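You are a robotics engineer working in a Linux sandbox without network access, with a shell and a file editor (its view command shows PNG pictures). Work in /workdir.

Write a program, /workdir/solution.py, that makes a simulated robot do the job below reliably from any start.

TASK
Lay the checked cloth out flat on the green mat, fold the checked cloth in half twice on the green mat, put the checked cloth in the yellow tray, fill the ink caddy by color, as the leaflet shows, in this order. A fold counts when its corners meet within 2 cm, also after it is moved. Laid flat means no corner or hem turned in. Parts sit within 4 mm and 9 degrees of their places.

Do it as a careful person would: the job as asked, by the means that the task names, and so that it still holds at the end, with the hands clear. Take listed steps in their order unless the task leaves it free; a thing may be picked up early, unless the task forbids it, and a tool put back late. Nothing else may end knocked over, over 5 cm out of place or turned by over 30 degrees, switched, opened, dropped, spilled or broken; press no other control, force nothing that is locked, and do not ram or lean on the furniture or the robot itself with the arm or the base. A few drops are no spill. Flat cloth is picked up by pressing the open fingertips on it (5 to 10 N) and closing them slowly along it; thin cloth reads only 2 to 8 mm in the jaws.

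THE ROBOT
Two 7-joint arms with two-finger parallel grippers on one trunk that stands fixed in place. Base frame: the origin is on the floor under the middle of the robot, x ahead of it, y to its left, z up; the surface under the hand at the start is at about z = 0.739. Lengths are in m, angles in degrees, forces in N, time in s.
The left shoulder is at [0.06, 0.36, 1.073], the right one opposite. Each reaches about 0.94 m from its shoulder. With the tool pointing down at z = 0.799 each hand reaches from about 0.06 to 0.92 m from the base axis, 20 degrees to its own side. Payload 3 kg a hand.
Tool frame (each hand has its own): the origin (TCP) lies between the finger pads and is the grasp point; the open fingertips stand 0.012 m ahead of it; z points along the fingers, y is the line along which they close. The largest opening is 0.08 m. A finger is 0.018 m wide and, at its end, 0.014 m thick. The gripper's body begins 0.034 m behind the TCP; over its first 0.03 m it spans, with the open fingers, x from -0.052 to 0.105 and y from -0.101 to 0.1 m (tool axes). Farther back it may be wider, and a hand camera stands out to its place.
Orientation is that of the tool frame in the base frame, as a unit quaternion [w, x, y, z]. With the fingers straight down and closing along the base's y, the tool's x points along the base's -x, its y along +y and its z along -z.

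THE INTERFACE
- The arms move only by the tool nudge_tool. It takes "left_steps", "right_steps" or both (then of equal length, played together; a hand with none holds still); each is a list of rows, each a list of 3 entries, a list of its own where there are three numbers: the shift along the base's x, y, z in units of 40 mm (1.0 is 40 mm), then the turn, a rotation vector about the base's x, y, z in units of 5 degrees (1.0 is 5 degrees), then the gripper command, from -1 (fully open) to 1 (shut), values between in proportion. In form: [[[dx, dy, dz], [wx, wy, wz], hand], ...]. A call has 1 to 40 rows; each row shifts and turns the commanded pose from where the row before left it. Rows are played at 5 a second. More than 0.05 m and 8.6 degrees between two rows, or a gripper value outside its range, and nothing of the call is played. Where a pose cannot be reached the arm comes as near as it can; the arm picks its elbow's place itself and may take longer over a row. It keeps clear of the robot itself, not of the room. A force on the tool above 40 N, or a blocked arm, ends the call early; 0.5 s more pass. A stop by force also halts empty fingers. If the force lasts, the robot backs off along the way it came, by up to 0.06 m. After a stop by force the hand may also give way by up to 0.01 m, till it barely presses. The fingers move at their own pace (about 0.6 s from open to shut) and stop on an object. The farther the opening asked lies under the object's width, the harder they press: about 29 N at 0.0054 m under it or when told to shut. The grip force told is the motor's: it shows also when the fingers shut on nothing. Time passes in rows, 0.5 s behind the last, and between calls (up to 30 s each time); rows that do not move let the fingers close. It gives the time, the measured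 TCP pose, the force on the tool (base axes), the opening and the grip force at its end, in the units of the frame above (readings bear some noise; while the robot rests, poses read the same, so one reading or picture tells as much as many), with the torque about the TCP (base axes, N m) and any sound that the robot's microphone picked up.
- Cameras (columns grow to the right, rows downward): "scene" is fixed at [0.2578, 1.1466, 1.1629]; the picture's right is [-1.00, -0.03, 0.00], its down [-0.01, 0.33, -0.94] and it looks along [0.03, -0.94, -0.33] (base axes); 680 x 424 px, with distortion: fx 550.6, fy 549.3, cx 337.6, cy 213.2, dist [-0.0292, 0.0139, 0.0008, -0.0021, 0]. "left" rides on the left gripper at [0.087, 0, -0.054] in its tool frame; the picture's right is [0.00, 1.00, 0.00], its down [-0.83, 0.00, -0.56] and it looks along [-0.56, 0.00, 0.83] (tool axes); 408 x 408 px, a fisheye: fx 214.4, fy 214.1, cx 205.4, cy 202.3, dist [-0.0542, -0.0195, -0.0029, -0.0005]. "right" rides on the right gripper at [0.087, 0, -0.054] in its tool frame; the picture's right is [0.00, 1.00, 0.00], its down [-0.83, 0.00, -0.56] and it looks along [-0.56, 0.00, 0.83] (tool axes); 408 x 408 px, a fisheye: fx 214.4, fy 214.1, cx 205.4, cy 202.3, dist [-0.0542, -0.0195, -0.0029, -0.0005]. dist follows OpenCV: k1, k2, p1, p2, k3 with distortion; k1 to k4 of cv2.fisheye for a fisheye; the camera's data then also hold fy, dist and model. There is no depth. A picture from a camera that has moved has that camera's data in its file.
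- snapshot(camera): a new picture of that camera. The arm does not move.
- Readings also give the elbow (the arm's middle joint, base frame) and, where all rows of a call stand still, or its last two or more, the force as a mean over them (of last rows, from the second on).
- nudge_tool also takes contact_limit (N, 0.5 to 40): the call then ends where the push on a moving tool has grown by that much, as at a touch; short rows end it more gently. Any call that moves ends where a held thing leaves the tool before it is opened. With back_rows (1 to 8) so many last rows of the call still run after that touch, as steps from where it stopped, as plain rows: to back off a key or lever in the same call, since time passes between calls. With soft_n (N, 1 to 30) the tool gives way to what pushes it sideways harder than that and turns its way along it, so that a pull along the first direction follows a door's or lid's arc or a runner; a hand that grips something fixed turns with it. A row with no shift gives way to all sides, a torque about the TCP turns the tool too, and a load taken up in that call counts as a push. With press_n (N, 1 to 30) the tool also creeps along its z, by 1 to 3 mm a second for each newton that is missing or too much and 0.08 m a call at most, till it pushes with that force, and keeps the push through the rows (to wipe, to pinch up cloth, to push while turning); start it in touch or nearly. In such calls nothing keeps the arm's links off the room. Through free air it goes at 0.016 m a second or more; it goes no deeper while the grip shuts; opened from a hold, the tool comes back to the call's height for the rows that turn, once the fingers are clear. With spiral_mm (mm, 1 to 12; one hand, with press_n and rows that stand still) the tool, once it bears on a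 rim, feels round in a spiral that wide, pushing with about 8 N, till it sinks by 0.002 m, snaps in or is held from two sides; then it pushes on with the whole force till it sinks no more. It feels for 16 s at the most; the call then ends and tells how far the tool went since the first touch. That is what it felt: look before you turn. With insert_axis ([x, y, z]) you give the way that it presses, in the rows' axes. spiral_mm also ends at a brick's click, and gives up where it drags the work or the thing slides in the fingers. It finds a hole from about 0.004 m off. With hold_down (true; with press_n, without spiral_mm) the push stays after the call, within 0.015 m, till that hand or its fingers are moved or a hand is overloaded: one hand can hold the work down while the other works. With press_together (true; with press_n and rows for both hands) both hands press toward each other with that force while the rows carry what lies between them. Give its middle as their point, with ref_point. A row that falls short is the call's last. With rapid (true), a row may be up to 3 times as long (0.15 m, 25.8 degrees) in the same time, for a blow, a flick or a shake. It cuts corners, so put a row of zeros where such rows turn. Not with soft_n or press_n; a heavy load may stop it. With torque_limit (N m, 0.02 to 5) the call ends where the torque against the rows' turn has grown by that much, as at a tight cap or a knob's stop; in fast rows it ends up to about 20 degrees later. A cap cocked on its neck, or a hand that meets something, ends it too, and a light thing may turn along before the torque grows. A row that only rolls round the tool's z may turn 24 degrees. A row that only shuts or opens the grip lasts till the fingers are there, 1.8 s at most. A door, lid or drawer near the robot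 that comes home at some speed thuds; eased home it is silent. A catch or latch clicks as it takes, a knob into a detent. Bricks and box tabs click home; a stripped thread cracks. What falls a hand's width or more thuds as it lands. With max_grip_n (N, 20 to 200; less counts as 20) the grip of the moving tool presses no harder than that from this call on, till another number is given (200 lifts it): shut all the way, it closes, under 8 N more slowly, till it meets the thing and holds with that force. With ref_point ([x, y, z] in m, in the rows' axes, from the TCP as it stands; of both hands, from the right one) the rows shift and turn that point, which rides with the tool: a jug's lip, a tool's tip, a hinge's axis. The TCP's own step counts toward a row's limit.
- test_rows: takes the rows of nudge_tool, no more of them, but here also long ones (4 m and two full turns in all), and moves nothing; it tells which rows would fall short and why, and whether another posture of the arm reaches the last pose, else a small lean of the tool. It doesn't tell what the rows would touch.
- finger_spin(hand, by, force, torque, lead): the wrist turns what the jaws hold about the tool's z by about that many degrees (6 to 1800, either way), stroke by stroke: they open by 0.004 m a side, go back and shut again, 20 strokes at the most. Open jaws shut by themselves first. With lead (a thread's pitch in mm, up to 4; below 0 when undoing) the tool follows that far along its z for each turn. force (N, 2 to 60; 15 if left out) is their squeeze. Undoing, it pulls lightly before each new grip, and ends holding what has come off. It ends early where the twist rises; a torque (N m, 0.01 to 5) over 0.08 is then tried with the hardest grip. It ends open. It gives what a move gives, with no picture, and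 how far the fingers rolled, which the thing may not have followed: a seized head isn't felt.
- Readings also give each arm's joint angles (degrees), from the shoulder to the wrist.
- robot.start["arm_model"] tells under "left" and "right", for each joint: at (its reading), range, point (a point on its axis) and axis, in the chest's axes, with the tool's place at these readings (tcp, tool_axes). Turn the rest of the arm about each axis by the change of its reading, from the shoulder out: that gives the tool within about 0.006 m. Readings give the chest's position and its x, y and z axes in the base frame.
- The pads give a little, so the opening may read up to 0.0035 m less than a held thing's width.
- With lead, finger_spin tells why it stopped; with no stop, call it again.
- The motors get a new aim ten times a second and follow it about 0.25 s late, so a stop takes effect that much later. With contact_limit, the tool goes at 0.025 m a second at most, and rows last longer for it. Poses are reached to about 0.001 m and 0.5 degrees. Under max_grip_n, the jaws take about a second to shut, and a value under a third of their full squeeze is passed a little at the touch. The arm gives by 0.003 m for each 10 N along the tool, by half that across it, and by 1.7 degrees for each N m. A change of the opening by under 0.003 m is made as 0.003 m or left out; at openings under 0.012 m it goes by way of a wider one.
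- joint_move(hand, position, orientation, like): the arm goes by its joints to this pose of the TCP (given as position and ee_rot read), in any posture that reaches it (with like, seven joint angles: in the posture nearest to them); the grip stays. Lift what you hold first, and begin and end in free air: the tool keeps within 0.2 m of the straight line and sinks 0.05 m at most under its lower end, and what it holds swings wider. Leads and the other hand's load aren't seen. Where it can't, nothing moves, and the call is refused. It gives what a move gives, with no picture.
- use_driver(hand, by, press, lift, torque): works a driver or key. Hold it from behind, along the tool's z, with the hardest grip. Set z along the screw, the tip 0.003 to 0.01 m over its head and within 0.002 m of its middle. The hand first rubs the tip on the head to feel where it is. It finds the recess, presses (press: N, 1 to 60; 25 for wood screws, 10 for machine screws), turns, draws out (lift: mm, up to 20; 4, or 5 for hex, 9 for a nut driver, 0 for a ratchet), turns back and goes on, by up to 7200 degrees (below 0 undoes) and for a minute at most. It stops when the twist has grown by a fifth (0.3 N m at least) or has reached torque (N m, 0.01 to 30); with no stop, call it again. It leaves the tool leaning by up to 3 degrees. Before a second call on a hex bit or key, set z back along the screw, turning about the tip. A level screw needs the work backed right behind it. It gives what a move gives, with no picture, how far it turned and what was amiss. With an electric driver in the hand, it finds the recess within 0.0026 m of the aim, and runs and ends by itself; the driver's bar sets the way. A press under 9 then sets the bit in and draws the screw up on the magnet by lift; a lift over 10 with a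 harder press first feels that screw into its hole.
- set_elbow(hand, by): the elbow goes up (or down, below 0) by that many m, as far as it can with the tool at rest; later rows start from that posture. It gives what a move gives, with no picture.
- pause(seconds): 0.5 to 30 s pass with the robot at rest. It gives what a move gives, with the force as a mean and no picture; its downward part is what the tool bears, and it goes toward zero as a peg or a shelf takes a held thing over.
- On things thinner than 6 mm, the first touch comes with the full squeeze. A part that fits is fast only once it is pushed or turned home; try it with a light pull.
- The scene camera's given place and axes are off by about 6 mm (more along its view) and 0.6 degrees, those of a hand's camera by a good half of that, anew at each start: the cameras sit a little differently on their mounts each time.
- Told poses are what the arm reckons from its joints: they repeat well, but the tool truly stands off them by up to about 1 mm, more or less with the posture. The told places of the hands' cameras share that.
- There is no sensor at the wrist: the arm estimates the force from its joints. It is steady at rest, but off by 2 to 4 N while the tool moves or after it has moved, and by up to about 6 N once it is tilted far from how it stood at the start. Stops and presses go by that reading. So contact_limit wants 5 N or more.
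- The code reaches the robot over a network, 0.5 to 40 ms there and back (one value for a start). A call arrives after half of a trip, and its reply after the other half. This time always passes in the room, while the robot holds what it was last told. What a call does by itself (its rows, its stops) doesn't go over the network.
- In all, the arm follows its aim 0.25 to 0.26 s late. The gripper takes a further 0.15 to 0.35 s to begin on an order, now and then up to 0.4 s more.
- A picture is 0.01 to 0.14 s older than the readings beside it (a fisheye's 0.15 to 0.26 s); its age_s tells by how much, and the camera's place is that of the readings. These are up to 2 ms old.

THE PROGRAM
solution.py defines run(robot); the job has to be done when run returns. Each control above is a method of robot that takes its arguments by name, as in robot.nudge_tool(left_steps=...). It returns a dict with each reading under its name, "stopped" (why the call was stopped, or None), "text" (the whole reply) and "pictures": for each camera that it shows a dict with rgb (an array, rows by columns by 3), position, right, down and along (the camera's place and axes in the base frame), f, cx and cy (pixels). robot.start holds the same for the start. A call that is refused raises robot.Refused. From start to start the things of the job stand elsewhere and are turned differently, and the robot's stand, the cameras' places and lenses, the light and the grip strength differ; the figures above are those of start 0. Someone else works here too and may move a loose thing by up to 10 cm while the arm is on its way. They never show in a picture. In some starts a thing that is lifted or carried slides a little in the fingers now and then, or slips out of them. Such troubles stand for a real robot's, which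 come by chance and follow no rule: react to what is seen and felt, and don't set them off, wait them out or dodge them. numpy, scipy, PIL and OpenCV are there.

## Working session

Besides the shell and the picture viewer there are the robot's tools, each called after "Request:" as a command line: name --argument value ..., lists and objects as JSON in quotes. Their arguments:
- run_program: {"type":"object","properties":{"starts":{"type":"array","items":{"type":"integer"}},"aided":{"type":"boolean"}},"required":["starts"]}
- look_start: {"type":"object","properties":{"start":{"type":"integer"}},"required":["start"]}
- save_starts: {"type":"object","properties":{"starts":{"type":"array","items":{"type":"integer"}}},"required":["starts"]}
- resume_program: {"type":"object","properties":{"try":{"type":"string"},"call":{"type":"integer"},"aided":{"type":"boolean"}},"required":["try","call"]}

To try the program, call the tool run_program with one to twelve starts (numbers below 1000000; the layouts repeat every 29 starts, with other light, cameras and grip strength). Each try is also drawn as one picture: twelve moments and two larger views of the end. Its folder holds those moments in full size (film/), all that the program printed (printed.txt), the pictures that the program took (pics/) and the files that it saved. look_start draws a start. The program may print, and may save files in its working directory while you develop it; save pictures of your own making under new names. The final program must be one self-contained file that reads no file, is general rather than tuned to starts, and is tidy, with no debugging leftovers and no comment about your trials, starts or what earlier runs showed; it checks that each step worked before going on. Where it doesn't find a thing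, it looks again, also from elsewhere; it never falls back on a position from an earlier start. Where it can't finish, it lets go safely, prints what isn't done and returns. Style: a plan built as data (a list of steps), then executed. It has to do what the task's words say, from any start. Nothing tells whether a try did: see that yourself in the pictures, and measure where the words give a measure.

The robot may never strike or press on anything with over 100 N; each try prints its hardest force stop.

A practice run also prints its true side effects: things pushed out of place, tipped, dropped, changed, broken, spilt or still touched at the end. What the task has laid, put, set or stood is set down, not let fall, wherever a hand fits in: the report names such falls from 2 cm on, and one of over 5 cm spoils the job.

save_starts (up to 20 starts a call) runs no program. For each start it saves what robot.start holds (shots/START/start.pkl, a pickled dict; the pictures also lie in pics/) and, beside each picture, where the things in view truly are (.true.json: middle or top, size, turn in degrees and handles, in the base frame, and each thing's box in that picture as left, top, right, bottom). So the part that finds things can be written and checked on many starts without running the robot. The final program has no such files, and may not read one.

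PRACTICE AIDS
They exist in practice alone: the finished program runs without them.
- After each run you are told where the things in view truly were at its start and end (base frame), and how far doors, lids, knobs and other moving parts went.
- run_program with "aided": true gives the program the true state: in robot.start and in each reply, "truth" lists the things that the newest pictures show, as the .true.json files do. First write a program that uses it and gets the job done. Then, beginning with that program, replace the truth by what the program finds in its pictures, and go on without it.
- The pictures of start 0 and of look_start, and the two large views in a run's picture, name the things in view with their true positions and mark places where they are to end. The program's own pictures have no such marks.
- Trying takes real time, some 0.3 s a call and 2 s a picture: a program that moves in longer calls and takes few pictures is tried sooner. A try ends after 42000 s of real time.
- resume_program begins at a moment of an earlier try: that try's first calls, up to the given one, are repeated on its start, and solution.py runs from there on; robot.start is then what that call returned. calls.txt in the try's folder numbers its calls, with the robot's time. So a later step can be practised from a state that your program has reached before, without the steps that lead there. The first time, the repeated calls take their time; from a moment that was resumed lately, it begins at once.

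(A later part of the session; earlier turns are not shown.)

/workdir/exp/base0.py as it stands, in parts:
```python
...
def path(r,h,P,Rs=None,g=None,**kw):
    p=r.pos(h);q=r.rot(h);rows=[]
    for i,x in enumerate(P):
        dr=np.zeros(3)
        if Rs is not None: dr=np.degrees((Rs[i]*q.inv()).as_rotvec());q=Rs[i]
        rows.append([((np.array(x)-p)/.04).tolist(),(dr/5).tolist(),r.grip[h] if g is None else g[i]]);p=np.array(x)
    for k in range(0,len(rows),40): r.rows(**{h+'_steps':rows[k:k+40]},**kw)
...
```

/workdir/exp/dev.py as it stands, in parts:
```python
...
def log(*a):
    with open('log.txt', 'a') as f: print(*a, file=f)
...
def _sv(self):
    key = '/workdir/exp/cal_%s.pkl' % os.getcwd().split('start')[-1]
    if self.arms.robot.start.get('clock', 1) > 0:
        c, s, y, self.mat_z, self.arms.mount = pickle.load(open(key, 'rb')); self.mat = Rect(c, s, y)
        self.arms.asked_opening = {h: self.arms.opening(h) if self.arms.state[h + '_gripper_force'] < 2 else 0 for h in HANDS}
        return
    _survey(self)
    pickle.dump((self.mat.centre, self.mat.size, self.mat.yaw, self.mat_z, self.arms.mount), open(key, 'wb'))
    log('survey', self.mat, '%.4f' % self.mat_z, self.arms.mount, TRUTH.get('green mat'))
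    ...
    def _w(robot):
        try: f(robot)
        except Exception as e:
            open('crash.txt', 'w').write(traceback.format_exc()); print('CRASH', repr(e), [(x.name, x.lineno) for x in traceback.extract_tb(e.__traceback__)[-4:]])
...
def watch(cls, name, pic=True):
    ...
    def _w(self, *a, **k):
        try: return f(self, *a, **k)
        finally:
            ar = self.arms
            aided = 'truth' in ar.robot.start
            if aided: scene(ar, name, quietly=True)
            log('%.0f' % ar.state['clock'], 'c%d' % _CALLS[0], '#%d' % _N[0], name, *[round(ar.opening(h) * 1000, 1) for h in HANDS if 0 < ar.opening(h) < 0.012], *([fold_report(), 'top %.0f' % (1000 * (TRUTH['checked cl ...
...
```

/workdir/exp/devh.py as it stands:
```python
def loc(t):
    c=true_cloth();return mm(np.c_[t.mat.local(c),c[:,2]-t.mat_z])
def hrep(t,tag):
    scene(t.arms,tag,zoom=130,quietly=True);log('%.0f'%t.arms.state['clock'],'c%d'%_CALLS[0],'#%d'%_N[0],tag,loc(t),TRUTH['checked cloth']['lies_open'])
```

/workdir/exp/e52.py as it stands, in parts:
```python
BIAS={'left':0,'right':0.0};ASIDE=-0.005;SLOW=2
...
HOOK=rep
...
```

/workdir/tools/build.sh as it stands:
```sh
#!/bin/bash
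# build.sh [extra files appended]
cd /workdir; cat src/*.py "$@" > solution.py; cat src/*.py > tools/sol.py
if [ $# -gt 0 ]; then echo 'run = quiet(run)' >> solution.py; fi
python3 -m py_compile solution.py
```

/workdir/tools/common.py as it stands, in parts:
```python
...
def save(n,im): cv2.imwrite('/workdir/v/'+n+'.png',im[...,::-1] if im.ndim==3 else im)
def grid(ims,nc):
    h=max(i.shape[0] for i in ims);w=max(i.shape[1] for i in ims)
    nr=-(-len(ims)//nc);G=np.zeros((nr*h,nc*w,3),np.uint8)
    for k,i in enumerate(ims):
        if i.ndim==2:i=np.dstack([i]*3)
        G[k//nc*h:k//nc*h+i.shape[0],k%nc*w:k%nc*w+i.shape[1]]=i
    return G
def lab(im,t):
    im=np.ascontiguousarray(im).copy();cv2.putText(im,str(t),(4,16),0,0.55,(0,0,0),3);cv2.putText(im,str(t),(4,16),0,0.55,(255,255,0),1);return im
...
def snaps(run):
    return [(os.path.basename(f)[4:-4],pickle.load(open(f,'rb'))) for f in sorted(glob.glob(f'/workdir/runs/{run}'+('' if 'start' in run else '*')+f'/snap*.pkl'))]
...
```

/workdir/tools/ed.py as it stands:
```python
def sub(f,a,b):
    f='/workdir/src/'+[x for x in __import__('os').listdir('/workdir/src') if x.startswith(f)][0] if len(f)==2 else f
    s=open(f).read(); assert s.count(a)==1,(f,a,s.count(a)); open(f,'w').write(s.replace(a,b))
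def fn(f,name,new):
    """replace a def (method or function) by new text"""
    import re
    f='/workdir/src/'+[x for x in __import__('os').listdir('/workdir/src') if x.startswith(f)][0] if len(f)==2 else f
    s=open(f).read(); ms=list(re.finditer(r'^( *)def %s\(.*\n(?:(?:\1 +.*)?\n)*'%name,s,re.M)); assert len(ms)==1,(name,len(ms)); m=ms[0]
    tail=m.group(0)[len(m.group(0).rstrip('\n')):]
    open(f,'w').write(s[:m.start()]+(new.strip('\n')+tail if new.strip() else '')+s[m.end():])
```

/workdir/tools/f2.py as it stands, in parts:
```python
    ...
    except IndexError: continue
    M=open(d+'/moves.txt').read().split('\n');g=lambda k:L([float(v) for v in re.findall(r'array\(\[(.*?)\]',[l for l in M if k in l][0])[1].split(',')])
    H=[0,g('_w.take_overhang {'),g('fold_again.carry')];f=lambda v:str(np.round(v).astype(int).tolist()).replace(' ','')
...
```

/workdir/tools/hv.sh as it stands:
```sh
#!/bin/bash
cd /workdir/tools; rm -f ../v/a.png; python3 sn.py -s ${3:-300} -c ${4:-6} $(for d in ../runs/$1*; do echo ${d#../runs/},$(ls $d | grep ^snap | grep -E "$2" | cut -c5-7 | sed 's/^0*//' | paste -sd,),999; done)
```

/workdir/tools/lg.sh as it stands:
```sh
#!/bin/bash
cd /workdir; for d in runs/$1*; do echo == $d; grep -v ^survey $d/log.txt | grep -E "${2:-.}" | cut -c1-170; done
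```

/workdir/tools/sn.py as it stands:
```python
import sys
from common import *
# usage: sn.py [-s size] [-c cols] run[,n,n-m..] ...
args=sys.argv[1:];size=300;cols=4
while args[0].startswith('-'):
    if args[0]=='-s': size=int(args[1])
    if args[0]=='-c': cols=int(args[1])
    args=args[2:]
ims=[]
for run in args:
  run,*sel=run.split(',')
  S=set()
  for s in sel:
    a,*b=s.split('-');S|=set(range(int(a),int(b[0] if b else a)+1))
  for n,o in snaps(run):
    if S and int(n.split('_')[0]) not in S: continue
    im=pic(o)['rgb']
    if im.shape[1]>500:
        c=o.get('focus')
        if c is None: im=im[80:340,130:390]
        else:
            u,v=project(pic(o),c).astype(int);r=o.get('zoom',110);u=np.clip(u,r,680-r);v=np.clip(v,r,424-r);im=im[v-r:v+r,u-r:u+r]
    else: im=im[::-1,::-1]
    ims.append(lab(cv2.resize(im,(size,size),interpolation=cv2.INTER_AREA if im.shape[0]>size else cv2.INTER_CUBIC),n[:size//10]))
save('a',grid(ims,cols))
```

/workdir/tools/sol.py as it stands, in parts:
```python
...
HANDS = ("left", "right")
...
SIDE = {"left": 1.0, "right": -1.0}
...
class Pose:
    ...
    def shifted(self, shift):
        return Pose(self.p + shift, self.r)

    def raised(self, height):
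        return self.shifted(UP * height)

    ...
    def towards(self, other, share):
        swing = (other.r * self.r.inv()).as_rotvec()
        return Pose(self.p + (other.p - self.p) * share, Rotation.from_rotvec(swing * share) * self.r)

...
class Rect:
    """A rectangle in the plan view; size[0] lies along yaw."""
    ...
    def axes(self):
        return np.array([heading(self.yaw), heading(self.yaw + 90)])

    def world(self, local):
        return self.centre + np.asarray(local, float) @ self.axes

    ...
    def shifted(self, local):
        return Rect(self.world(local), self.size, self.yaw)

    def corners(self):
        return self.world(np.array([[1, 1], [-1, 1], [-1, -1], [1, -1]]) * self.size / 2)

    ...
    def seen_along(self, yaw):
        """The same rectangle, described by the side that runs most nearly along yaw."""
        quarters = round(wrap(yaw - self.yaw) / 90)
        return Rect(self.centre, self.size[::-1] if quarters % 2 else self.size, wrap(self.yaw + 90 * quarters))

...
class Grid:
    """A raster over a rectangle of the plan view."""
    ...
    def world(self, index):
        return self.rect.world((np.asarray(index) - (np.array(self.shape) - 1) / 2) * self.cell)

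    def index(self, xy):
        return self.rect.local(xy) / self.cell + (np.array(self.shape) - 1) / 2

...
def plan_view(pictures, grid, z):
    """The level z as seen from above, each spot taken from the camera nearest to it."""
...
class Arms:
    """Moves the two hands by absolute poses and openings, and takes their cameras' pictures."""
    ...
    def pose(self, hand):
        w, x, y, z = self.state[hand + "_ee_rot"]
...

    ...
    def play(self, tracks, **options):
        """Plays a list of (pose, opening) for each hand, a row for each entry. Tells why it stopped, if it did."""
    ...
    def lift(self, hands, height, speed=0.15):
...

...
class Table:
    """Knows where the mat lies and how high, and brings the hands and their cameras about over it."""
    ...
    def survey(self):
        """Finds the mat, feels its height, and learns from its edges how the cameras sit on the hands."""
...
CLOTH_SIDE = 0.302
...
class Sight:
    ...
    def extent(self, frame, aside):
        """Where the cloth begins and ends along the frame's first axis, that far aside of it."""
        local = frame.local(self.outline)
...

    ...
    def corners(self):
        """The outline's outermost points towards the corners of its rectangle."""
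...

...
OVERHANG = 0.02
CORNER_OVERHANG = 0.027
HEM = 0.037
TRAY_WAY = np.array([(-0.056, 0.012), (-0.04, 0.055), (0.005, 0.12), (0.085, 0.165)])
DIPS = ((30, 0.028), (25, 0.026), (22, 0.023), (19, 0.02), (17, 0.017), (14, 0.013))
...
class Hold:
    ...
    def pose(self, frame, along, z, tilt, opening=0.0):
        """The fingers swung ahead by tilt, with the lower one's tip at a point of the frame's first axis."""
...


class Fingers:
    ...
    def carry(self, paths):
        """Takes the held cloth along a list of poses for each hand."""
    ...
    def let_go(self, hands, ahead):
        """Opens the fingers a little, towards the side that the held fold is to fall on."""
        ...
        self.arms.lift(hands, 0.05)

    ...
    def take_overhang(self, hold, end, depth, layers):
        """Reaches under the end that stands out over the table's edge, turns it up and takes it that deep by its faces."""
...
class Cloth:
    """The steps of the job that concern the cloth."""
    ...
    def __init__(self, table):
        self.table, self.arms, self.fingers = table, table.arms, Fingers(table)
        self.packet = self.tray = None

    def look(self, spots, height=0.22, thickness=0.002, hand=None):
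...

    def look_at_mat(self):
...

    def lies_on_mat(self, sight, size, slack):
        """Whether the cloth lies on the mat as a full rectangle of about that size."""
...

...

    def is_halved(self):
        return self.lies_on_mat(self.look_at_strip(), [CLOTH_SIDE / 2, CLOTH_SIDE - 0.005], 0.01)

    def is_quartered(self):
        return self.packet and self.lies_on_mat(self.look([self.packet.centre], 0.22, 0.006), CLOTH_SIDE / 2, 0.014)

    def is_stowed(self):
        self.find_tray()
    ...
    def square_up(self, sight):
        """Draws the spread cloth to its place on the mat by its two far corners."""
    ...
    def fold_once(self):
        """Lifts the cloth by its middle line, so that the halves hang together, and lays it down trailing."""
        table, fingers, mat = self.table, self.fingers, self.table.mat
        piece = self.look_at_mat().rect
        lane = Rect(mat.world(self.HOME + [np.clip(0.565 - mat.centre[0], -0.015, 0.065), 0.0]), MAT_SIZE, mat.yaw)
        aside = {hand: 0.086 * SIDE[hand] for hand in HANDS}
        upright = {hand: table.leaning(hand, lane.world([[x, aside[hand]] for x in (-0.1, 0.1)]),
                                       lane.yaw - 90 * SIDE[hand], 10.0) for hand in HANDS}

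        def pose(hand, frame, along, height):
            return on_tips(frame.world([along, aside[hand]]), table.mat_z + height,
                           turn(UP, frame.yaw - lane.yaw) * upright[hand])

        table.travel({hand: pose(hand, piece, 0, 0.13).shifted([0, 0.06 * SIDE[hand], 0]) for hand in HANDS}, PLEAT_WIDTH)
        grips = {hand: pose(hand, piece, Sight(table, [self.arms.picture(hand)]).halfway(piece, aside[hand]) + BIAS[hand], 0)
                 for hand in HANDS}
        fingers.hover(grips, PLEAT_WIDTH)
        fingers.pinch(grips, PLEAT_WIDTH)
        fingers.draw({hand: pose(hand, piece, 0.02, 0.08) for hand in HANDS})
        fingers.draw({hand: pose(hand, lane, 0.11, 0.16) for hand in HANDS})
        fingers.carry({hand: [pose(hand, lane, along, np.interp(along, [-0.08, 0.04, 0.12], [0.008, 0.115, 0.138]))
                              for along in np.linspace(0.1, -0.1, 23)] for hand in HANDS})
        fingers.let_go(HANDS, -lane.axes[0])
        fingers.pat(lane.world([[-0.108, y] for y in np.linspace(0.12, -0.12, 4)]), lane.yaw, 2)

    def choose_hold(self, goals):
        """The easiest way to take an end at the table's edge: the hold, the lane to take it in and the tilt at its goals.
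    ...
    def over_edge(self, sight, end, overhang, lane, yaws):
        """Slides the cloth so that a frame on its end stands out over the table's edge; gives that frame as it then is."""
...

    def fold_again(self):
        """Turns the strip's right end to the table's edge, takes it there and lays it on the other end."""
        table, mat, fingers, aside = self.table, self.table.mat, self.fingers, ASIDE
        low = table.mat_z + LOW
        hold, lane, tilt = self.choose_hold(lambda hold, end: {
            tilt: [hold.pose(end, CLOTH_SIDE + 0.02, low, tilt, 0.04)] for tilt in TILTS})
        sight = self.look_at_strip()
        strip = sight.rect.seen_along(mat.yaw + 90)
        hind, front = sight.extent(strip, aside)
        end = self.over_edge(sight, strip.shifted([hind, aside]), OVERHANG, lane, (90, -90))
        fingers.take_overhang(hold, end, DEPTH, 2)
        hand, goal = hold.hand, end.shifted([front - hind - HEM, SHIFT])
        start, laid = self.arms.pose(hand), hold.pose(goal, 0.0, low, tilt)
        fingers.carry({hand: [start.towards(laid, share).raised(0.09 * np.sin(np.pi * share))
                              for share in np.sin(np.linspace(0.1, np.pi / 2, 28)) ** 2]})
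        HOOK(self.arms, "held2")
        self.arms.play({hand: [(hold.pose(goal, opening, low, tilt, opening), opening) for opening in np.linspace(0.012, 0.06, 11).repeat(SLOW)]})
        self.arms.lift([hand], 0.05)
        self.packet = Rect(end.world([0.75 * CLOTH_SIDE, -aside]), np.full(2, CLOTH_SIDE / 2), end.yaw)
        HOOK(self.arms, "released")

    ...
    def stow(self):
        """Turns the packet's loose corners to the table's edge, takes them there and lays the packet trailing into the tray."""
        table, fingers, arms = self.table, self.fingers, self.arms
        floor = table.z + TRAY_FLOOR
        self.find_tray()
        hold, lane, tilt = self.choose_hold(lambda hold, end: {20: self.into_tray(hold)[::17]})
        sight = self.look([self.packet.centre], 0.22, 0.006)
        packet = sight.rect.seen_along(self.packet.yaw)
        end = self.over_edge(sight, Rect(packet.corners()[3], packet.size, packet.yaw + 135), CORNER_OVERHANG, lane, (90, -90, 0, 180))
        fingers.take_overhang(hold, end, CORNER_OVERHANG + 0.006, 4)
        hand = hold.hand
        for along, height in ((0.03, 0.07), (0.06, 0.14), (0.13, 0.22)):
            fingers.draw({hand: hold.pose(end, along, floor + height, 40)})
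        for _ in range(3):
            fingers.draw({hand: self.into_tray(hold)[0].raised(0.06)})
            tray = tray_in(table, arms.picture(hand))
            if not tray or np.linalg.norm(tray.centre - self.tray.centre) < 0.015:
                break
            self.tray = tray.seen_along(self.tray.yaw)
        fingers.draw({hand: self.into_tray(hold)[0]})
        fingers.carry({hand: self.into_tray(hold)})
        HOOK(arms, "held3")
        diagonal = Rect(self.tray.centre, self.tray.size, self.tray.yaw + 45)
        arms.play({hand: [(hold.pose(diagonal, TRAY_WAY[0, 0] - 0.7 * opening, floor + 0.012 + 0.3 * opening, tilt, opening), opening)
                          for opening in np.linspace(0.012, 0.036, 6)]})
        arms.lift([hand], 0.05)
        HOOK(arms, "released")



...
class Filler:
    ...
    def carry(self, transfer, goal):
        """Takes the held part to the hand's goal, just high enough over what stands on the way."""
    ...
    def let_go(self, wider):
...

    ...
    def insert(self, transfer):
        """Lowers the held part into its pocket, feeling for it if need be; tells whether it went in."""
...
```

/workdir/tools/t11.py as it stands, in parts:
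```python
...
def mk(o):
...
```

```bash
cd /workdir && python3 - <<'E'
import sys; sys.path.insert(0,'tools')
from ed import *
sub('60',' + BIAS[hand], 0)',', 0)')
sub('60','HEM = 0.037\n','HEM = np.array([0.0355, 0.002])\nRELEASE_HEIGHT = 0.027\n')
fn('60','fold_again','''
    def fold_again(self):
        """Turns the strip's right end to the table's edge, takes it there and lays it on the other end."""
        table, fingers, aside = self.table, self.fingers, -0.005
        z = table.mat_z + RELEASE_HEIGHT
        hold, lane, tilt = self.choose_hold(lambda hold, end: {
            tilt: [hold.pose(end, CLOTH_SIDE + 0.02, z, tilt, 0.04)] for tilt in (-34, -26, -18, -10, -2)})
        sight = self.look_at_folded()
        hind, front = sight.extent(self.folded, aside)
        end = self.over_edge(sight, self.folded.shifted([hind, aside]), OVERHANG, lane, (90, -90))
        fingers.take_overhang(hold, end, OVERHANG + 0.001, 2)
        hand, goal = hold.hand, end.shifted([front - hind, 0.0] - HEM)
        start, laid = self.arms.pose(hand), hold.pose(goal, 0.0, z, tilt)
        fingers.carry({hand: [start.towards(laid, share).raised(0.09 * np.sin(np.pi * share))
                              for share in np.sin(np.linspace(0.1, np.pi / 2, 28)) ** 2]})
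        self.arms.play({hand: [(hold.pose(goal, opening, z, tilt, opening), opening)
                               for opening in np.linspace(0.012, 0.06, 11).repeat(2)]})
        self.arms.lift([hand], 0.05)
        self.folded = Rect(end.world([0.75 * CLOTH_SIDE, -aside]), np.full(2, CLOTH_SIDE / 2), end.yaw)
''')
sub('60','''        HOOK(arms, "held3")
''','')
sub('60','''        HOOK(arms, "released")
''','')
sub('60','self.packet = self.tray = None','self.folded = self.tray = None')
fn('60','is_halved','''
    def is_halved(self):
        return self.lies_on_mat(self.look_at_folded(), [CLOTH_SIDE / 2, CLOTH_SIDE - 0.005], 0.01)
''')
fn('60','is_quartered','''
    def is_quartered(self):
        return self.lies_on_mat(self.look_at_folded(), CLOTH_SIDE / 2, 0.014)
''')
fn('60','look_at_strip','''
    def look_at_folded(self):
        """Finds the folded cloth anew. Its frame runs along the first fold and has that on its left."""
        spots = [[-0.1, 0.0], [0.1, 0.0]] if self.folded.size[0] > 0.2 else [[0.0, 0.0]]
        sight = self.look(self.folded.world(spots), 0.22, 0.005)
        self.folded = sight.rect.seen_along(self.folded.yaw)
        return sight
''')
sub('60','''        fingers.let_go(HANDS, -lane.axes[0])
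''','''        fingers.let_go(HANDS, -lane.axes[0])
''')
sub('60','''        aside = {hand: 0.086 * SIDE[hand] for hand in HANDS}
''','''        self.folded = Rect(lane.world([-0.03, 0.0]), np.array([1.0, 0.5]) * CLOTH_SIDE, lane.yaw + 90)
        aside = {hand: 0.086 * SIDE[hand] for hand in HANDS}
''')
sub('60','''        sight = self.look([self.packet.centre], 0.22, 0.006)
        packet = sight.rect.seen_along(self.packet.yaw)
        end = self.over_edge(sight, Rect(packet.corners()[3], packet.size, packet.yaw + 135), CORNER_OVERHANG, lane, (90, -90, 0, 180))
''','''        sight = self.look_at_folded()
        corner = Rect(self.folded.corners()[3], self.folded.size, self.folded.yaw + 135)
        end = self.over_edge(sight, corner, CORNER_OVERHANG, lane, (90, -90, 0, 180))
''')
sub('/workdir/exp/dev.py',"self.mat = Rect(c, s, y)\n","self.mat = Rect(c, s, y); self.edge = -0.2045\n")
E
cat > exp/e47.py <<'E'
_print=print
def print(*a,**k):
    if 'file' in k: return _print(*a,**k)
    log('>>',*a)
    if not a[0].startswith('Done'): _print(*a)
for _n in ('fold_again','stow'): watch(Cloth,_n)
E
cat > exp/e53.py <<'E'
def run(robot):
    a=Arms(robot);t=Table(a);t.survey();c=Cloth(t)
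    c.square_up(c.look_at_mat());hrep(t,'squared')
    c.fold_once();c.fold_again();c.stow()
E
tools/build.sh exp/dev.py exp/devc.py exp/devh.py exp/e47.py exp/e53.py
```

```text
(no output)
```

Request:
resume_program --try "097_start4" --call 99 --aided true

```text
start 4: the program ran to its end; ended at 368 s after 114 calls; force stops 0; side effects: ink cloth is still touched; picture: runs/103_start4/film.png
truly, at the start (base frame, m): checked cloth middle [0.459, 0.283, 0.761], its own corners [[0.43, 0.4, 0.743], [0.415, 0.201, 0.745], [0.528, 0.315, 0.743], [0.445, 0.331, 0.752]], 25% lying open; green mat top [0.61, -0.038, 0.744], turned -83.0 degrees; yellow tray top [0.729, 0.317, 0.746], turned -102.0 degrees; pink ink cube middle [0.5, -0.355, 0.753], turned -6.0 degrees; pink dauber middle [0.592, -0.385, 0.768], turned -74.0 degrees; pink ink refill middle [0.61, -0.32, 0.772], turned -174.0 degrees; yellow ink cube middle [0.474, -0.425, 0.753], turned 15.0 degrees; yellow dauber middle [0.569, -0.329, 0.768], turned -80.0 degrees; yellow ink refill middle [0.499, -0.478, 0.772], turned 162.0 degrees; blue ink cube middle [0.558, -0.269, 0.753], turned 104.0 degrees; blue dauber middle [0.641, -0.384, 0.768], turned 95.0 degrees; blue ink refill middle [0.518, -0.402, 0.772], turned 6.0 degrees; oak ink caddy middle [0.744, -0.349, 0.753], turned -83.0 degrees; yellow tray middle [0.729, 0.317, 0.756], turned -102.0 degrees; folded blue baby t-shirt middle [0.537, 0.552, 0.771]; folded blue baby t-shirt middle [0.532, 0.546, 0.752]
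truly, at the end (base frame, m): checked cloth middle [0.473, -0.057, 0.752], its own corners [[0.399, -0.085, 0.795], [0.397, -0.058, 0.779], [0.407, -0.082, 0.77], [0.392, -0.047, 0.728]], 25% lying open; green mat top [0.61, -0.038, 0.744], turned -83.0 degrees; yellow tray top [0.729, 0.317, 0.746], turned -102.0 degrees; pink ink cube middle [0.5, -0.355, 0.753], turned -6.0 degrees; pink dauber middle [0.592, -0.385, 0.768], turned -74.0 degrees; pink ink refill middle [0.61, -0.32, 0.772], turned -174.0 degrees; yellow ink cube middle [0.474, -0.425, 0.753], turned 15.0 degrees; yellow dauber middle [0.569, -0.329, 0.768], turned -80.0 degrees; yellow ink refill middle [0.499, -0.478, 0.772], turned 162.0 degrees; blue ink cube middle [0.558, -0.269, 0.753], turned 104.0 degrees; blue dauber middle [0.641, -0.384, 0.768], turned 95.0 degrees; blue ink refill middle [0.518, -0.402, 0.772], turned 6.0 degrees; oak ink caddy middle [0.744, -0.349, 0.753], turned -83.0 degrees
CRASH Trouble('the fingers did not catch all layers of the cloth') [('stow', 1161), ('_t', 2064), ('_w', 2022), ('take_overhang', 941)]
```

```bash
cd /workdir && tools/lg.sh 103; tools/hv.sh 103 "_s_|look_at_mat" 300 6
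```

```text
== runs/103_start4
   sight [1, 2] at [-2,19] size [291,292] yaw 2.3 area 0.94 gaps [3,16,2,5]
199 c19 #3 slide 11.8 sides [274, 285, 288, 285] top 20 0.95
199 c20 #4 squared [[-133,-125,12],[152,-115,4],[151,173,6],[-133,149,20]] 0.95
   sight [5, 6] at [11,27] size [290,295] yaw 0.2 area 0.94 gaps [2,18,1,4]
   sight [7] at [8,20] size [285,301] yaw -1.2 area 0.76 gaps [2,28,78,56]
   sight [8] at [7,10] size [287,245] yaw -0.5 area 0.72 gaps [58,50,0,0]
231 c39 #9 pinch 2.2 1.9 sides [275, 257, 287, 233] top 51 0.82
243 c45 #10 let_go HALF [[-13,-30,-7],[23,-30,-6]] top 24 0.49
261 c52 #11 pat HALF [[-11,-29,-6],[23,-30,-5]] top 15 0.5
   hold left -90 0 0.09 -26
   sight [12, 13] at [-60,33] size [147,294] yaw -1.6 area 0.48 gaps [16,6,5,8]
284 c64 #14 slide HALF [[-14,8,-30],[-27,-26,-5]] top 15 0.5
   sight [15] at [-57,96] size [257,148] yaw 2.1 area 0.42 gaps [7,6,4,16]
   follow [2,6] 2.4
305 c78 #16 take_overhang 3.6 HALF [[-32,10,-8],[-28,-25,-5]] top 38 0.49
   tilt 30
318 c83 #18 fold_again ALL4 42 [[10,20,4],[-16,-7,0],[17,10,20]] x683 top 25 0.25
   hold left -90 0 0.00 20
   sight [21] at [-5,96] size [150,149] yaw 4.1 area 0.25 gaps [2,2,1,9]
348 c98 #22 slide ALL4 45 [[5,-23,3],[9,16,-3],[-7,-19,20]] x371 top 24 0.27
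   sight [23] at [-121,-2] size [147,149] yaw 44.0 area 0.23 gaps [1,40,1,4]
   follow [2,-3] 0.2
368 c112 #24 take_overhang 3.4 ALL4 77 [[7,-25,-9],[-4,12,-51],[-1,-27,16]] x386 top 51 0.25
   tilt 30
368 c114 #26 stow 3.4 ALL4 77 [[7,-25,-9],[-4,12,-51],[-1,-27,16]] x386 top 51 0.25
>> CRASH Trouble('the fingers did not catch all layers of the cloth') [('stow', 1161), ('_t', 2064), ('_w', 2022), ('take_overhang', 941)]
```

View /workdir/v/a.png

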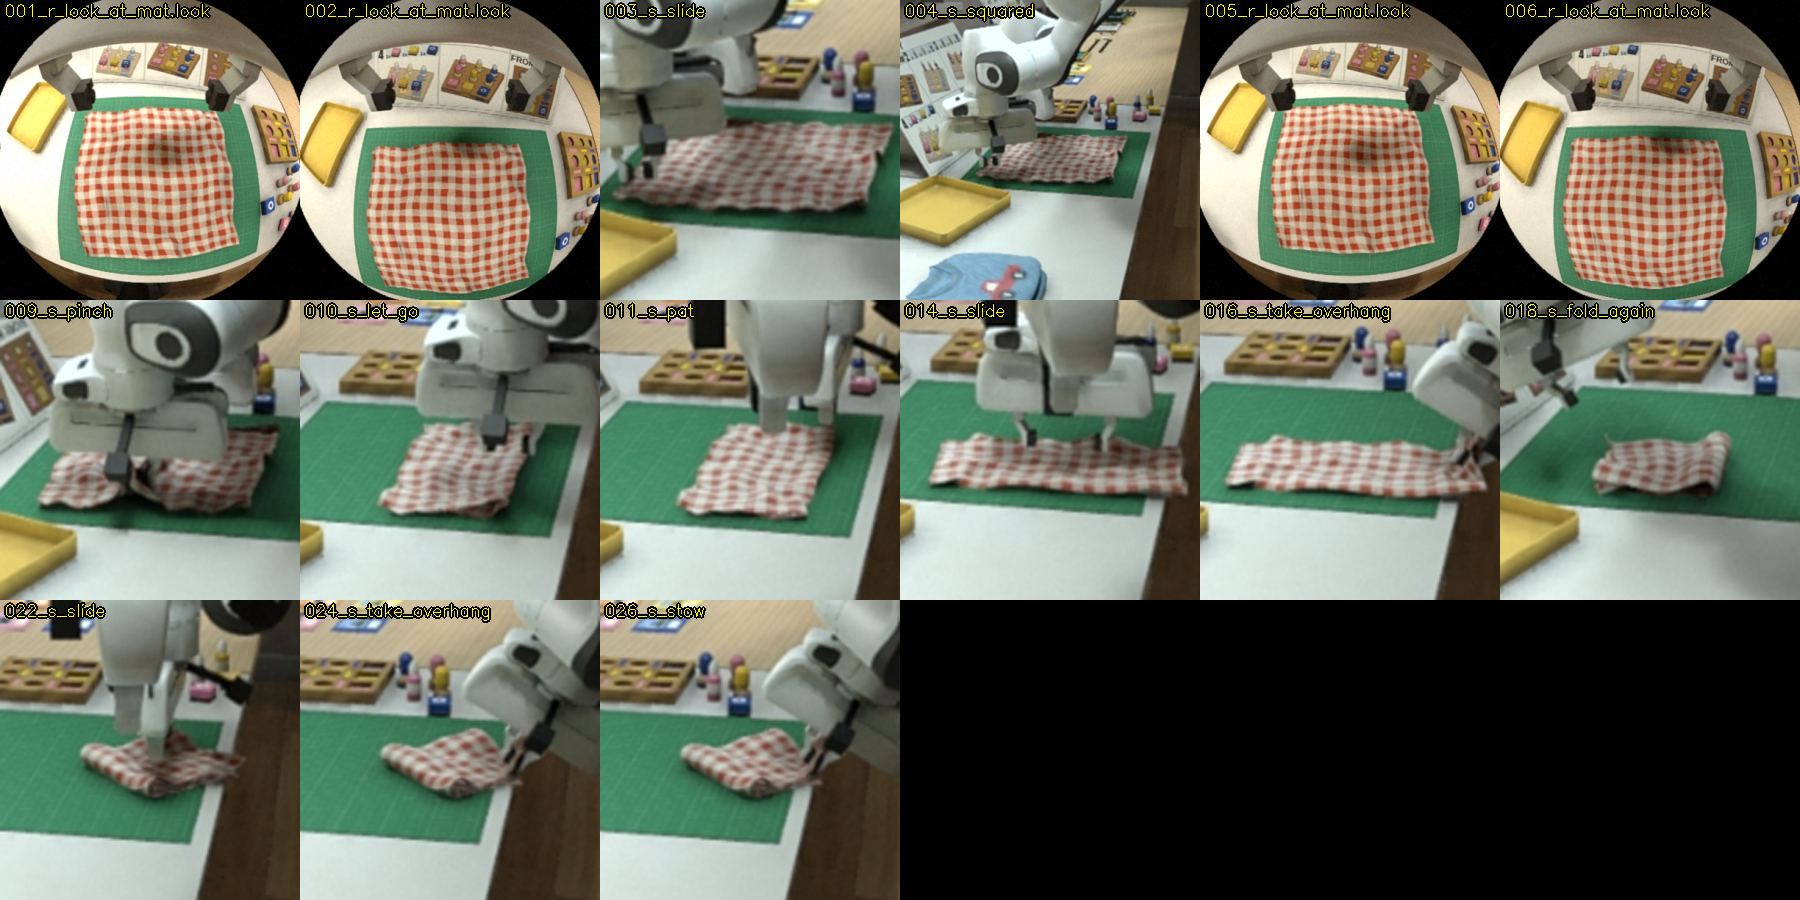

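```bash
cd /workdir/tools && cat t11.py | head -30; grep -E "pinch" ../runs/103_start4/moves.txt | sed -E 's/array//g' | cut -c1-330; cat > z3.py <<'E'
import sys,re
from common import *
from t11 import mk
import sol
ims=[]
for a in sys.argv[1:]:
  run,*sel=a.split(',')
  l=[l for l in open('../runs/%s/moves.txt'%run) if 'fold_once._w.pinch {' in l][0]
  G=[np.array([float(v) for v in x.split(',')]) for x in re.findall(r'array\(\[(.*?)\]',l)]
  for n,o in snaps(run):
    if n.split('_')[0].lstrip('0') not in sel: continue
    t,p=mk(o);g=sol.Grid(t.mat,0.0007)
    rgb,_=sol.plan_view([p],g,t.mat_z+0.002);im=np.ascontiguousarray(rgb.astype(np.uint8))
    for k,c in enumerate(G):
        i=g.index(c);cv2.circle(im,(int(i[1]),int(i[0])),3,[(0,0,255),(0,0,0)][k%2],-1)
    ims.append(lab(np.ascontiguousarray(im[::-1,::-1]),run+' '+n[:20]))
save('a',grid(ims,3))
E
python3 z3.py 103_start4,5,7,8
```

```text
from common import *
import sol
class T: pass
def mk(o):
    t=T();c,s,y,t.mat_z=o['table'];t.mat=sol.Rect(c,s,y);t.z=t.mat_z-0.002;t.edge=-0.2045
    p=sol.Picture(pic(o),sol.Pose(o['tool'][0],sol.Rotation.from_quat(o['tool'][1])),o['opening'],o['mount'])
    return t,p
if __name__=='__main__':
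  for s in (0,2,5,7,9,11):
    for n,o in snaps('091_start%d'%s):
        if 'find_tray' in n or n.endswith('l_stow') or 'stow.look' in n:
            t,p=mk(o);r=sol.tray_in(t,p);print(s,n,None if r is None else (r.centre.round(4),round(sol.wrap(r.yaw,90),1)))
216.3 38 pinch.land.move.glide {} ('left', 2, ([0.6096, 0.0775, 0.7672]), ([0.6102, 0.0774, 0.768 ]), '0.3', 0.0444, 0.0, [-0.8, 1.8, 0.0], [19.0, 38.9, 7.5, 113.8, 10.1, 22.5, -67.3]) ('right', 2, ([ 0.6267, -0.0983,  0.7672]), ([ 0.6274, -0.0988,  0.7674]), '0.2', 0.0437, 0.0, [-0.7, -1.2, 0.6], [14.0, 40.4, 9.7, 110.5, 7.7, 2
217.8 40 pinch.land.touch_down.glide {'contact_limit': 5.0} ('left', 8, ([0.6096, 0.0775, 0.7462]), ([0.6101, 0.0778, 0.7597]), '0.3', 0.0444, 0.1, [-0.4, 1.7, 1.2], [18.9, 40.1, 7.6, 113.4, 10.0, 21.8, -67.4]) ["stopped in row 5 (left hand): the force on the tool changed by as much as was asked; the commanded pose now lies on t
219.4 43 pinch.land.touch_down.glide {'contact_limit': 5.0} ('right', 8, ([ 0.6267, -0.0983,  0.7462]), ([ 0.6272, -0.0986,  0.7594]), '0.1', 0.0437, 0.1, [-0.5, -1.3, 1.3], [14.1, 41.5, 9.7, 110.1, 7.5, 26.5, -82.8]) ["stopped in row 5 (right hand): the force on the tool changed by as much as was asked; the commanded pose now l
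229.5 62 run.fold_once._w.pinch {'press_n': 8} ('left', 26, ([0.6093, 0.0775, 0.7595]), ([0.6106, 0.0764, 0.7595]), '0.4', 0.0022, 40.5, [1.1, 1.5, 8.0], [18.8, 40.2, 7.9, 113.3, 9.8, 21.5, -67.2]) ('right', 26, ([ 0.6272, -0.0986,  0.7594]), ([ 0.6276, -0.0973,  0.7591]), '0.2', 0.0019, 41.3, [-0.7, -1.2, 8.1], [14.1, 41.6, 9.7
230.4 64 _w.pinch.move.glide {} ('left', 2, ([0.6106, 0.0764, 0.7695]), ([0.609 , 0.0764, 0.7639]), '0.3', 0.0022, 40.9, [-0.9, 2.9, -1.6], [18.7, 39.4, 8.0, 113.8, 9.8, 22.0, -67.0]) ('right', 2, ([ 0.6276, -0.0973,  0.7691]), ([ 0.6263, -0.0975,  0.7649]), '0.2', 0.0019, 41.3, [-0.4, -0.5, -1.4], [14.0, 40.7, 9.9, 110.5, 7.1, 
231.1 65 _w.pinch.move.glide {} ('left', 1, ([0.6106, 0.0764, 0.7695]), ([0.6109, 0.0764, 0.7697]), '0.3', 0.0022, 40.4, [0.5, 2.1, -0.7], [18.9, 38.8, 7.7, 113.9, 9.5, 22.2, -66.7]) ('right', 1, ([ 0.6276, -0.0973,  0.7691]), ([ 0.6272, -0.0973,  0.7686]), '0.2', 0.0019, 41.4, [-0.6, -1.1, 0.3], [13.9, 40.3, 9.9, 110.4, 7.1, 27
```

View /workdir/v/a.png

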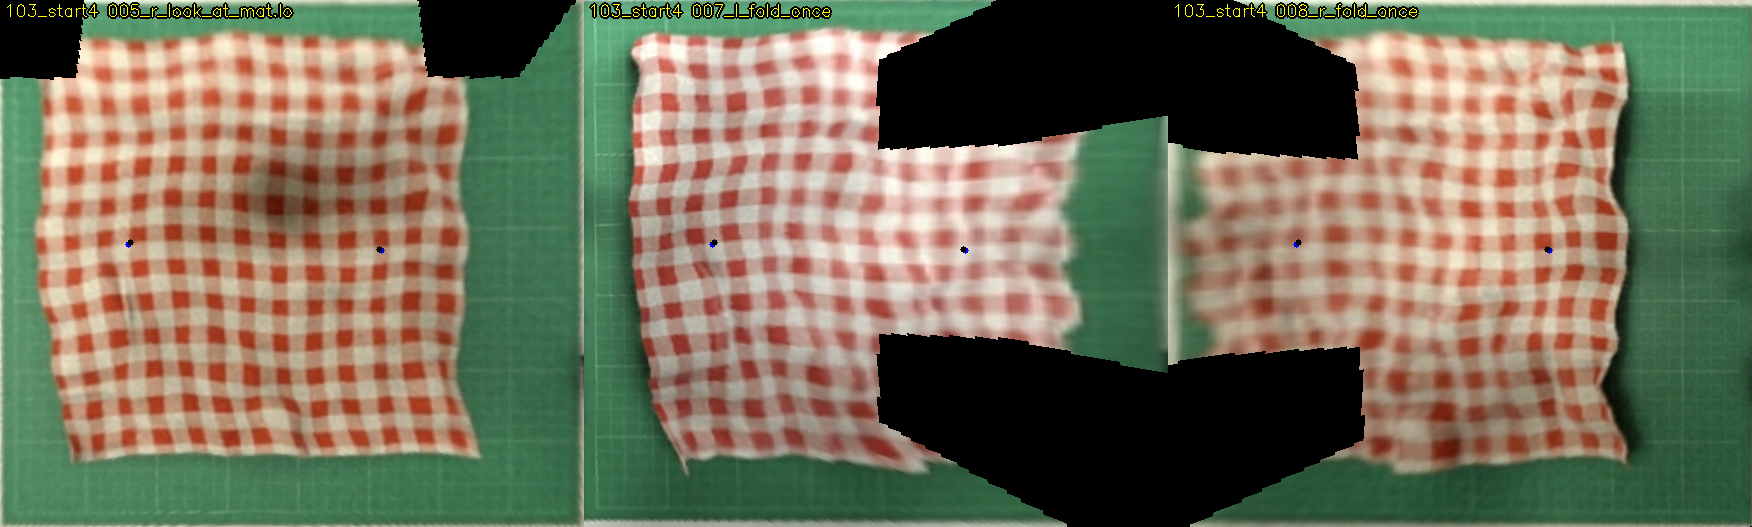

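```bash
cd /workdir && wc -l src/* && cat tools/build.sh && ls exp | tail -30 && cat src/00_head.py src/10_geometry.py
```

```text
   32 src/00_head.py
  172 src/10_geometry.py
   76 src/20_camera.py
  140 src/30_arms.py
  261 src/40_table.py
  109 src/50_sight.py
  387 src/60_cloth.py
  305 src/70_parts.py
  409 src/80_caddy.py
   56 src/90_plan.py
 1947 total
#!/bin/bash
# build.sh [extra files appended]
cd /workdir; cat src/*.py "$@" > solution.py; cat src/*.py > tools/sol.py
if [ $# -gt 0 ]; then echo 'run = quiet(run)' >> solution.py; fi
python3 -m py_compile solution.py
e31.py
e32.py
e33.py
e34.py
e35.py
e36.py
e4.py
e40.py
e41.py
e42.py
e43.py
e44.py
e45.py
e46.py
e47.py
e48.py
e49.py
e5.py
e50.py
e51.py
e52.py
e53.py
e6.py
e7.py
e8.py
e9.py
k
layouts.pkl
lib1.py
smooth_method.txt
"""Lay out, fold twice and stow the checked cloth, then fill the ink caddy by colour.

Lengths are in metres and angles in degrees, in the robot's base frame.
"""
from collections.abc import Callable
from dataclasses import dataclass
from functools import cache
from itertools import product

import cv2
import numpy as np
from scipy import ndimage
from scipy.optimize import least_squares, minimize
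from scipy.spatial import cKDTree
from scipy.spatial.transform import Rotation

HANDS = ("left", "right")
OTHER = {"left": "right", "right": "left"}
SIDE = {"left": 1.0, "right": -1.0}
UP = np.array([0.0, 0.0, 1.0])
ROUGH_TABLE_Z = 0.739
FULL_OPENING = 0.08
FINGERTIP = 0.013
FINGER_WIDTH = 0.018
FINGER_THICKNESS = 0.014
BODY_CORNERS = np.array(list(product((-0.052, 0.105), (-0.101, 0.101), (-0.034, -0.1))))


class Trouble(Exception):
    """Something did not go as it should."""


# ---------------------------------------------------------------- geometry

def unit(v):
    v = np.asarray(v, float)
    return v / max(np.linalg.norm(v), 1e-12)


def heading(angle):
    return np.array([np.cos(np.radians(angle)), np.sin(np.radians(angle))])


def angle_of(v):
    return float(np.degrees(np.arctan2(v[1], v[0])))


def wrap(angle, period=360.0):
    return (angle + period / 2) % period - period / 2


def left_of(v):
    return np.array([-v[1], v[0]])


def at(xy, z):
    """Points of the plan view, lifted to the height z."""
    xy = np.asarray(xy, float)[..., :2]
    return np.concatenate([xy, np.broadcast_to(np.asarray(z, float)[..., None], xy[..., :1].shape)], -1)


def turn(axis, angle):
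    return Rotation.from_rotvec(unit(axis) * np.radians(angle))


def facing(yaw, lean=0.0):
    """Fingers down with the camera behind them, seen along yaw; lean swings the fingertips ahead."""
    return turn(UP, yaw) * turn([0, 1, 0], 180.0 - lean)


@dataclass
class Pose:
    p: np.ndarray
    r: Rotation

    def shifted(self, shift):
        return Pose(self.p + shift, self.r)

    def raised(self, height):
        return self.shifted(UP * height)

    def turned(self, swing, pivot):
        return Pose(pivot + swing.apply(self.p - pivot), swing * self.r)

    def towards(self, other, share):
        swing = (other.r * self.r.inv()).as_rotvec()
        return Pose(self.p + (other.p - self.p) * share, Rotation.from_rotvec(swing * share) * self.r)

    def gap(self, other):
        """Distance and angle to another pose."""
        return np.linalg.norm(other.p - self.p), np.degrees((other.r * self.r.inv()).magnitude())

    @property
    def yaw(self):
        return wrap(angle_of(self.r.apply([0, 1, 0])) - 90.0)

    @property
    def tip(self):
        return self.p + self.r.apply(UP) * FINGERTIP


def on_tips(xy, z, r):
    """The pose that has the fingertips over xy and their lowest edge at the height z."""
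    edge = FINGER_WIDTH / 2 * abs(r.apply([1, 0, 0])[2])
    return Pose(at(xy, z + edge) - r.apply(UP) * FINGERTIP, r)


@dataclass
class Rect:
    """A rectangle in the plan view; size[0] lies along yaw."""
    centre: np.ndarray
    size: np.ndarray
    yaw: float

    @property
    def axes(self):
        return np.array([heading(self.yaw), heading(self.yaw + 90)])

    def world(self, local):
        return self.centre + np.asarray(local, float) @ self.axes

    def local(self, xy):
        return (np.asarray(xy, float)[..., :2] - self.centre) @ self.axes.T

    def shifted(self, local):
        return Rect(self.world(local), self.size, self.yaw)

    def corners(self):
        return self.world(np.array([[1, 1], [-1, 1], [-1, -1], [1, -1]]) * self.size / 2)

    def inset(self, xy):
        """How far points lie inside the rectangle; below 0 for those outside."""
        return (self.size / 2 - np.abs(self.local(xy))).min(-1)

    def seen_along(self, yaw):
        """The same rectangle, described by the side that runs most nearly along yaw."""
        quarters = round(wrap(yaw - self.yaw) / 90)
        return Rect(self.centre, self.size[::-1] if quarters % 2 else self.size, wrap(self.yaw + 90 * quarters))

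    @staticmethod
    def around(points):
        centre, size, yaw = cv2.minAreaRect(np.asarray(points, np.float32) * 1000)
        return Rect(np.array(centre) / 1000, np.array(size) / 1000, yaw)

    @staticmethod
    def along(outline):
        """The rectangle whose sides follow an outline best."""
        box = Rect.around(outline)

        def varied(v):
            return Rect(box.centre + v[:2] / 1000, box.size + v[2:4] / 1000, box.yaw + v[4])

        return varied(least_squares(lambda v: varied(v).inset(outline) * 1000, np.zeros(5), loss="soft_l1").x)


class Grid:
    """A raster over a rectangle of the plan view."""

    def __init__(self, rect, cell):
        self.rect, self.cell = rect, cell
        self.shape = tuple(np.round(rect.size / cell).astype(int))
        self.xy = self.world(np.stack(np.indices(self.shape), -1))

    def world(self, index):
        return self.rect.world((np.asarray(index) - (np.array(self.shape) - 1) / 2) * self.cell)

    def index(self, xy):
        return self.rect.local(xy) / self.cell + (np.array(self.shape) - 1) / 2

    def read(self, raster, xy):
        """The raster's values at points; 0 outside it."""
        index = self.index(xy)
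        values = ndimage.map_coordinates(raster.astype(np.float32), index.reshape(-1, 2).T, order=1)
        return values.reshape(index.shape[:-1])

    def disc(self, radius):
        across = 2 * max(1, round(radius / self.cell)) + 1
        return cv2.getStructuringElement(cv2.MORPH_ELLIPSE, (across, across))

    def grown(self, mask, radius):
        """The mask widened by radius, or narrowed where that is below 0."""
        operation = cv2.dilate if radius > 0 else cv2.erode
        return operation(mask.astype(np.uint8), self.disc(abs(radius)), borderValue=0) > 0

    def closed(self, mask, radius):
        return self.grown(self.grown(mask, radius), -radius)

    def opened(self, mask, radius):
        return self.grown(self.grown(mask, -radius), radius)

    def area(self, mask):
        return mask.sum() * self.cell ** 2

    def patches(self, mask, least_area):
        """The connected parts of a mask, the largest first."""
        labels, _ = ndimage.label(mask)
        sizes = np.bincount(labels.ravel())[1:] * self.cell ** 2
        return [labels == k + 1 for k in np.argsort(-sizes) if sizes[k] >= least_area]

    def outline(self, mask):
        contours, _ = cv2.findContours(mask.astype(np.uint8), cv2.RETR_EXTERNAL, cv2.CHAIN_APPROX_NONE)
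        return self.world(max(contours, key=len)[:, 0, ::-1])
```

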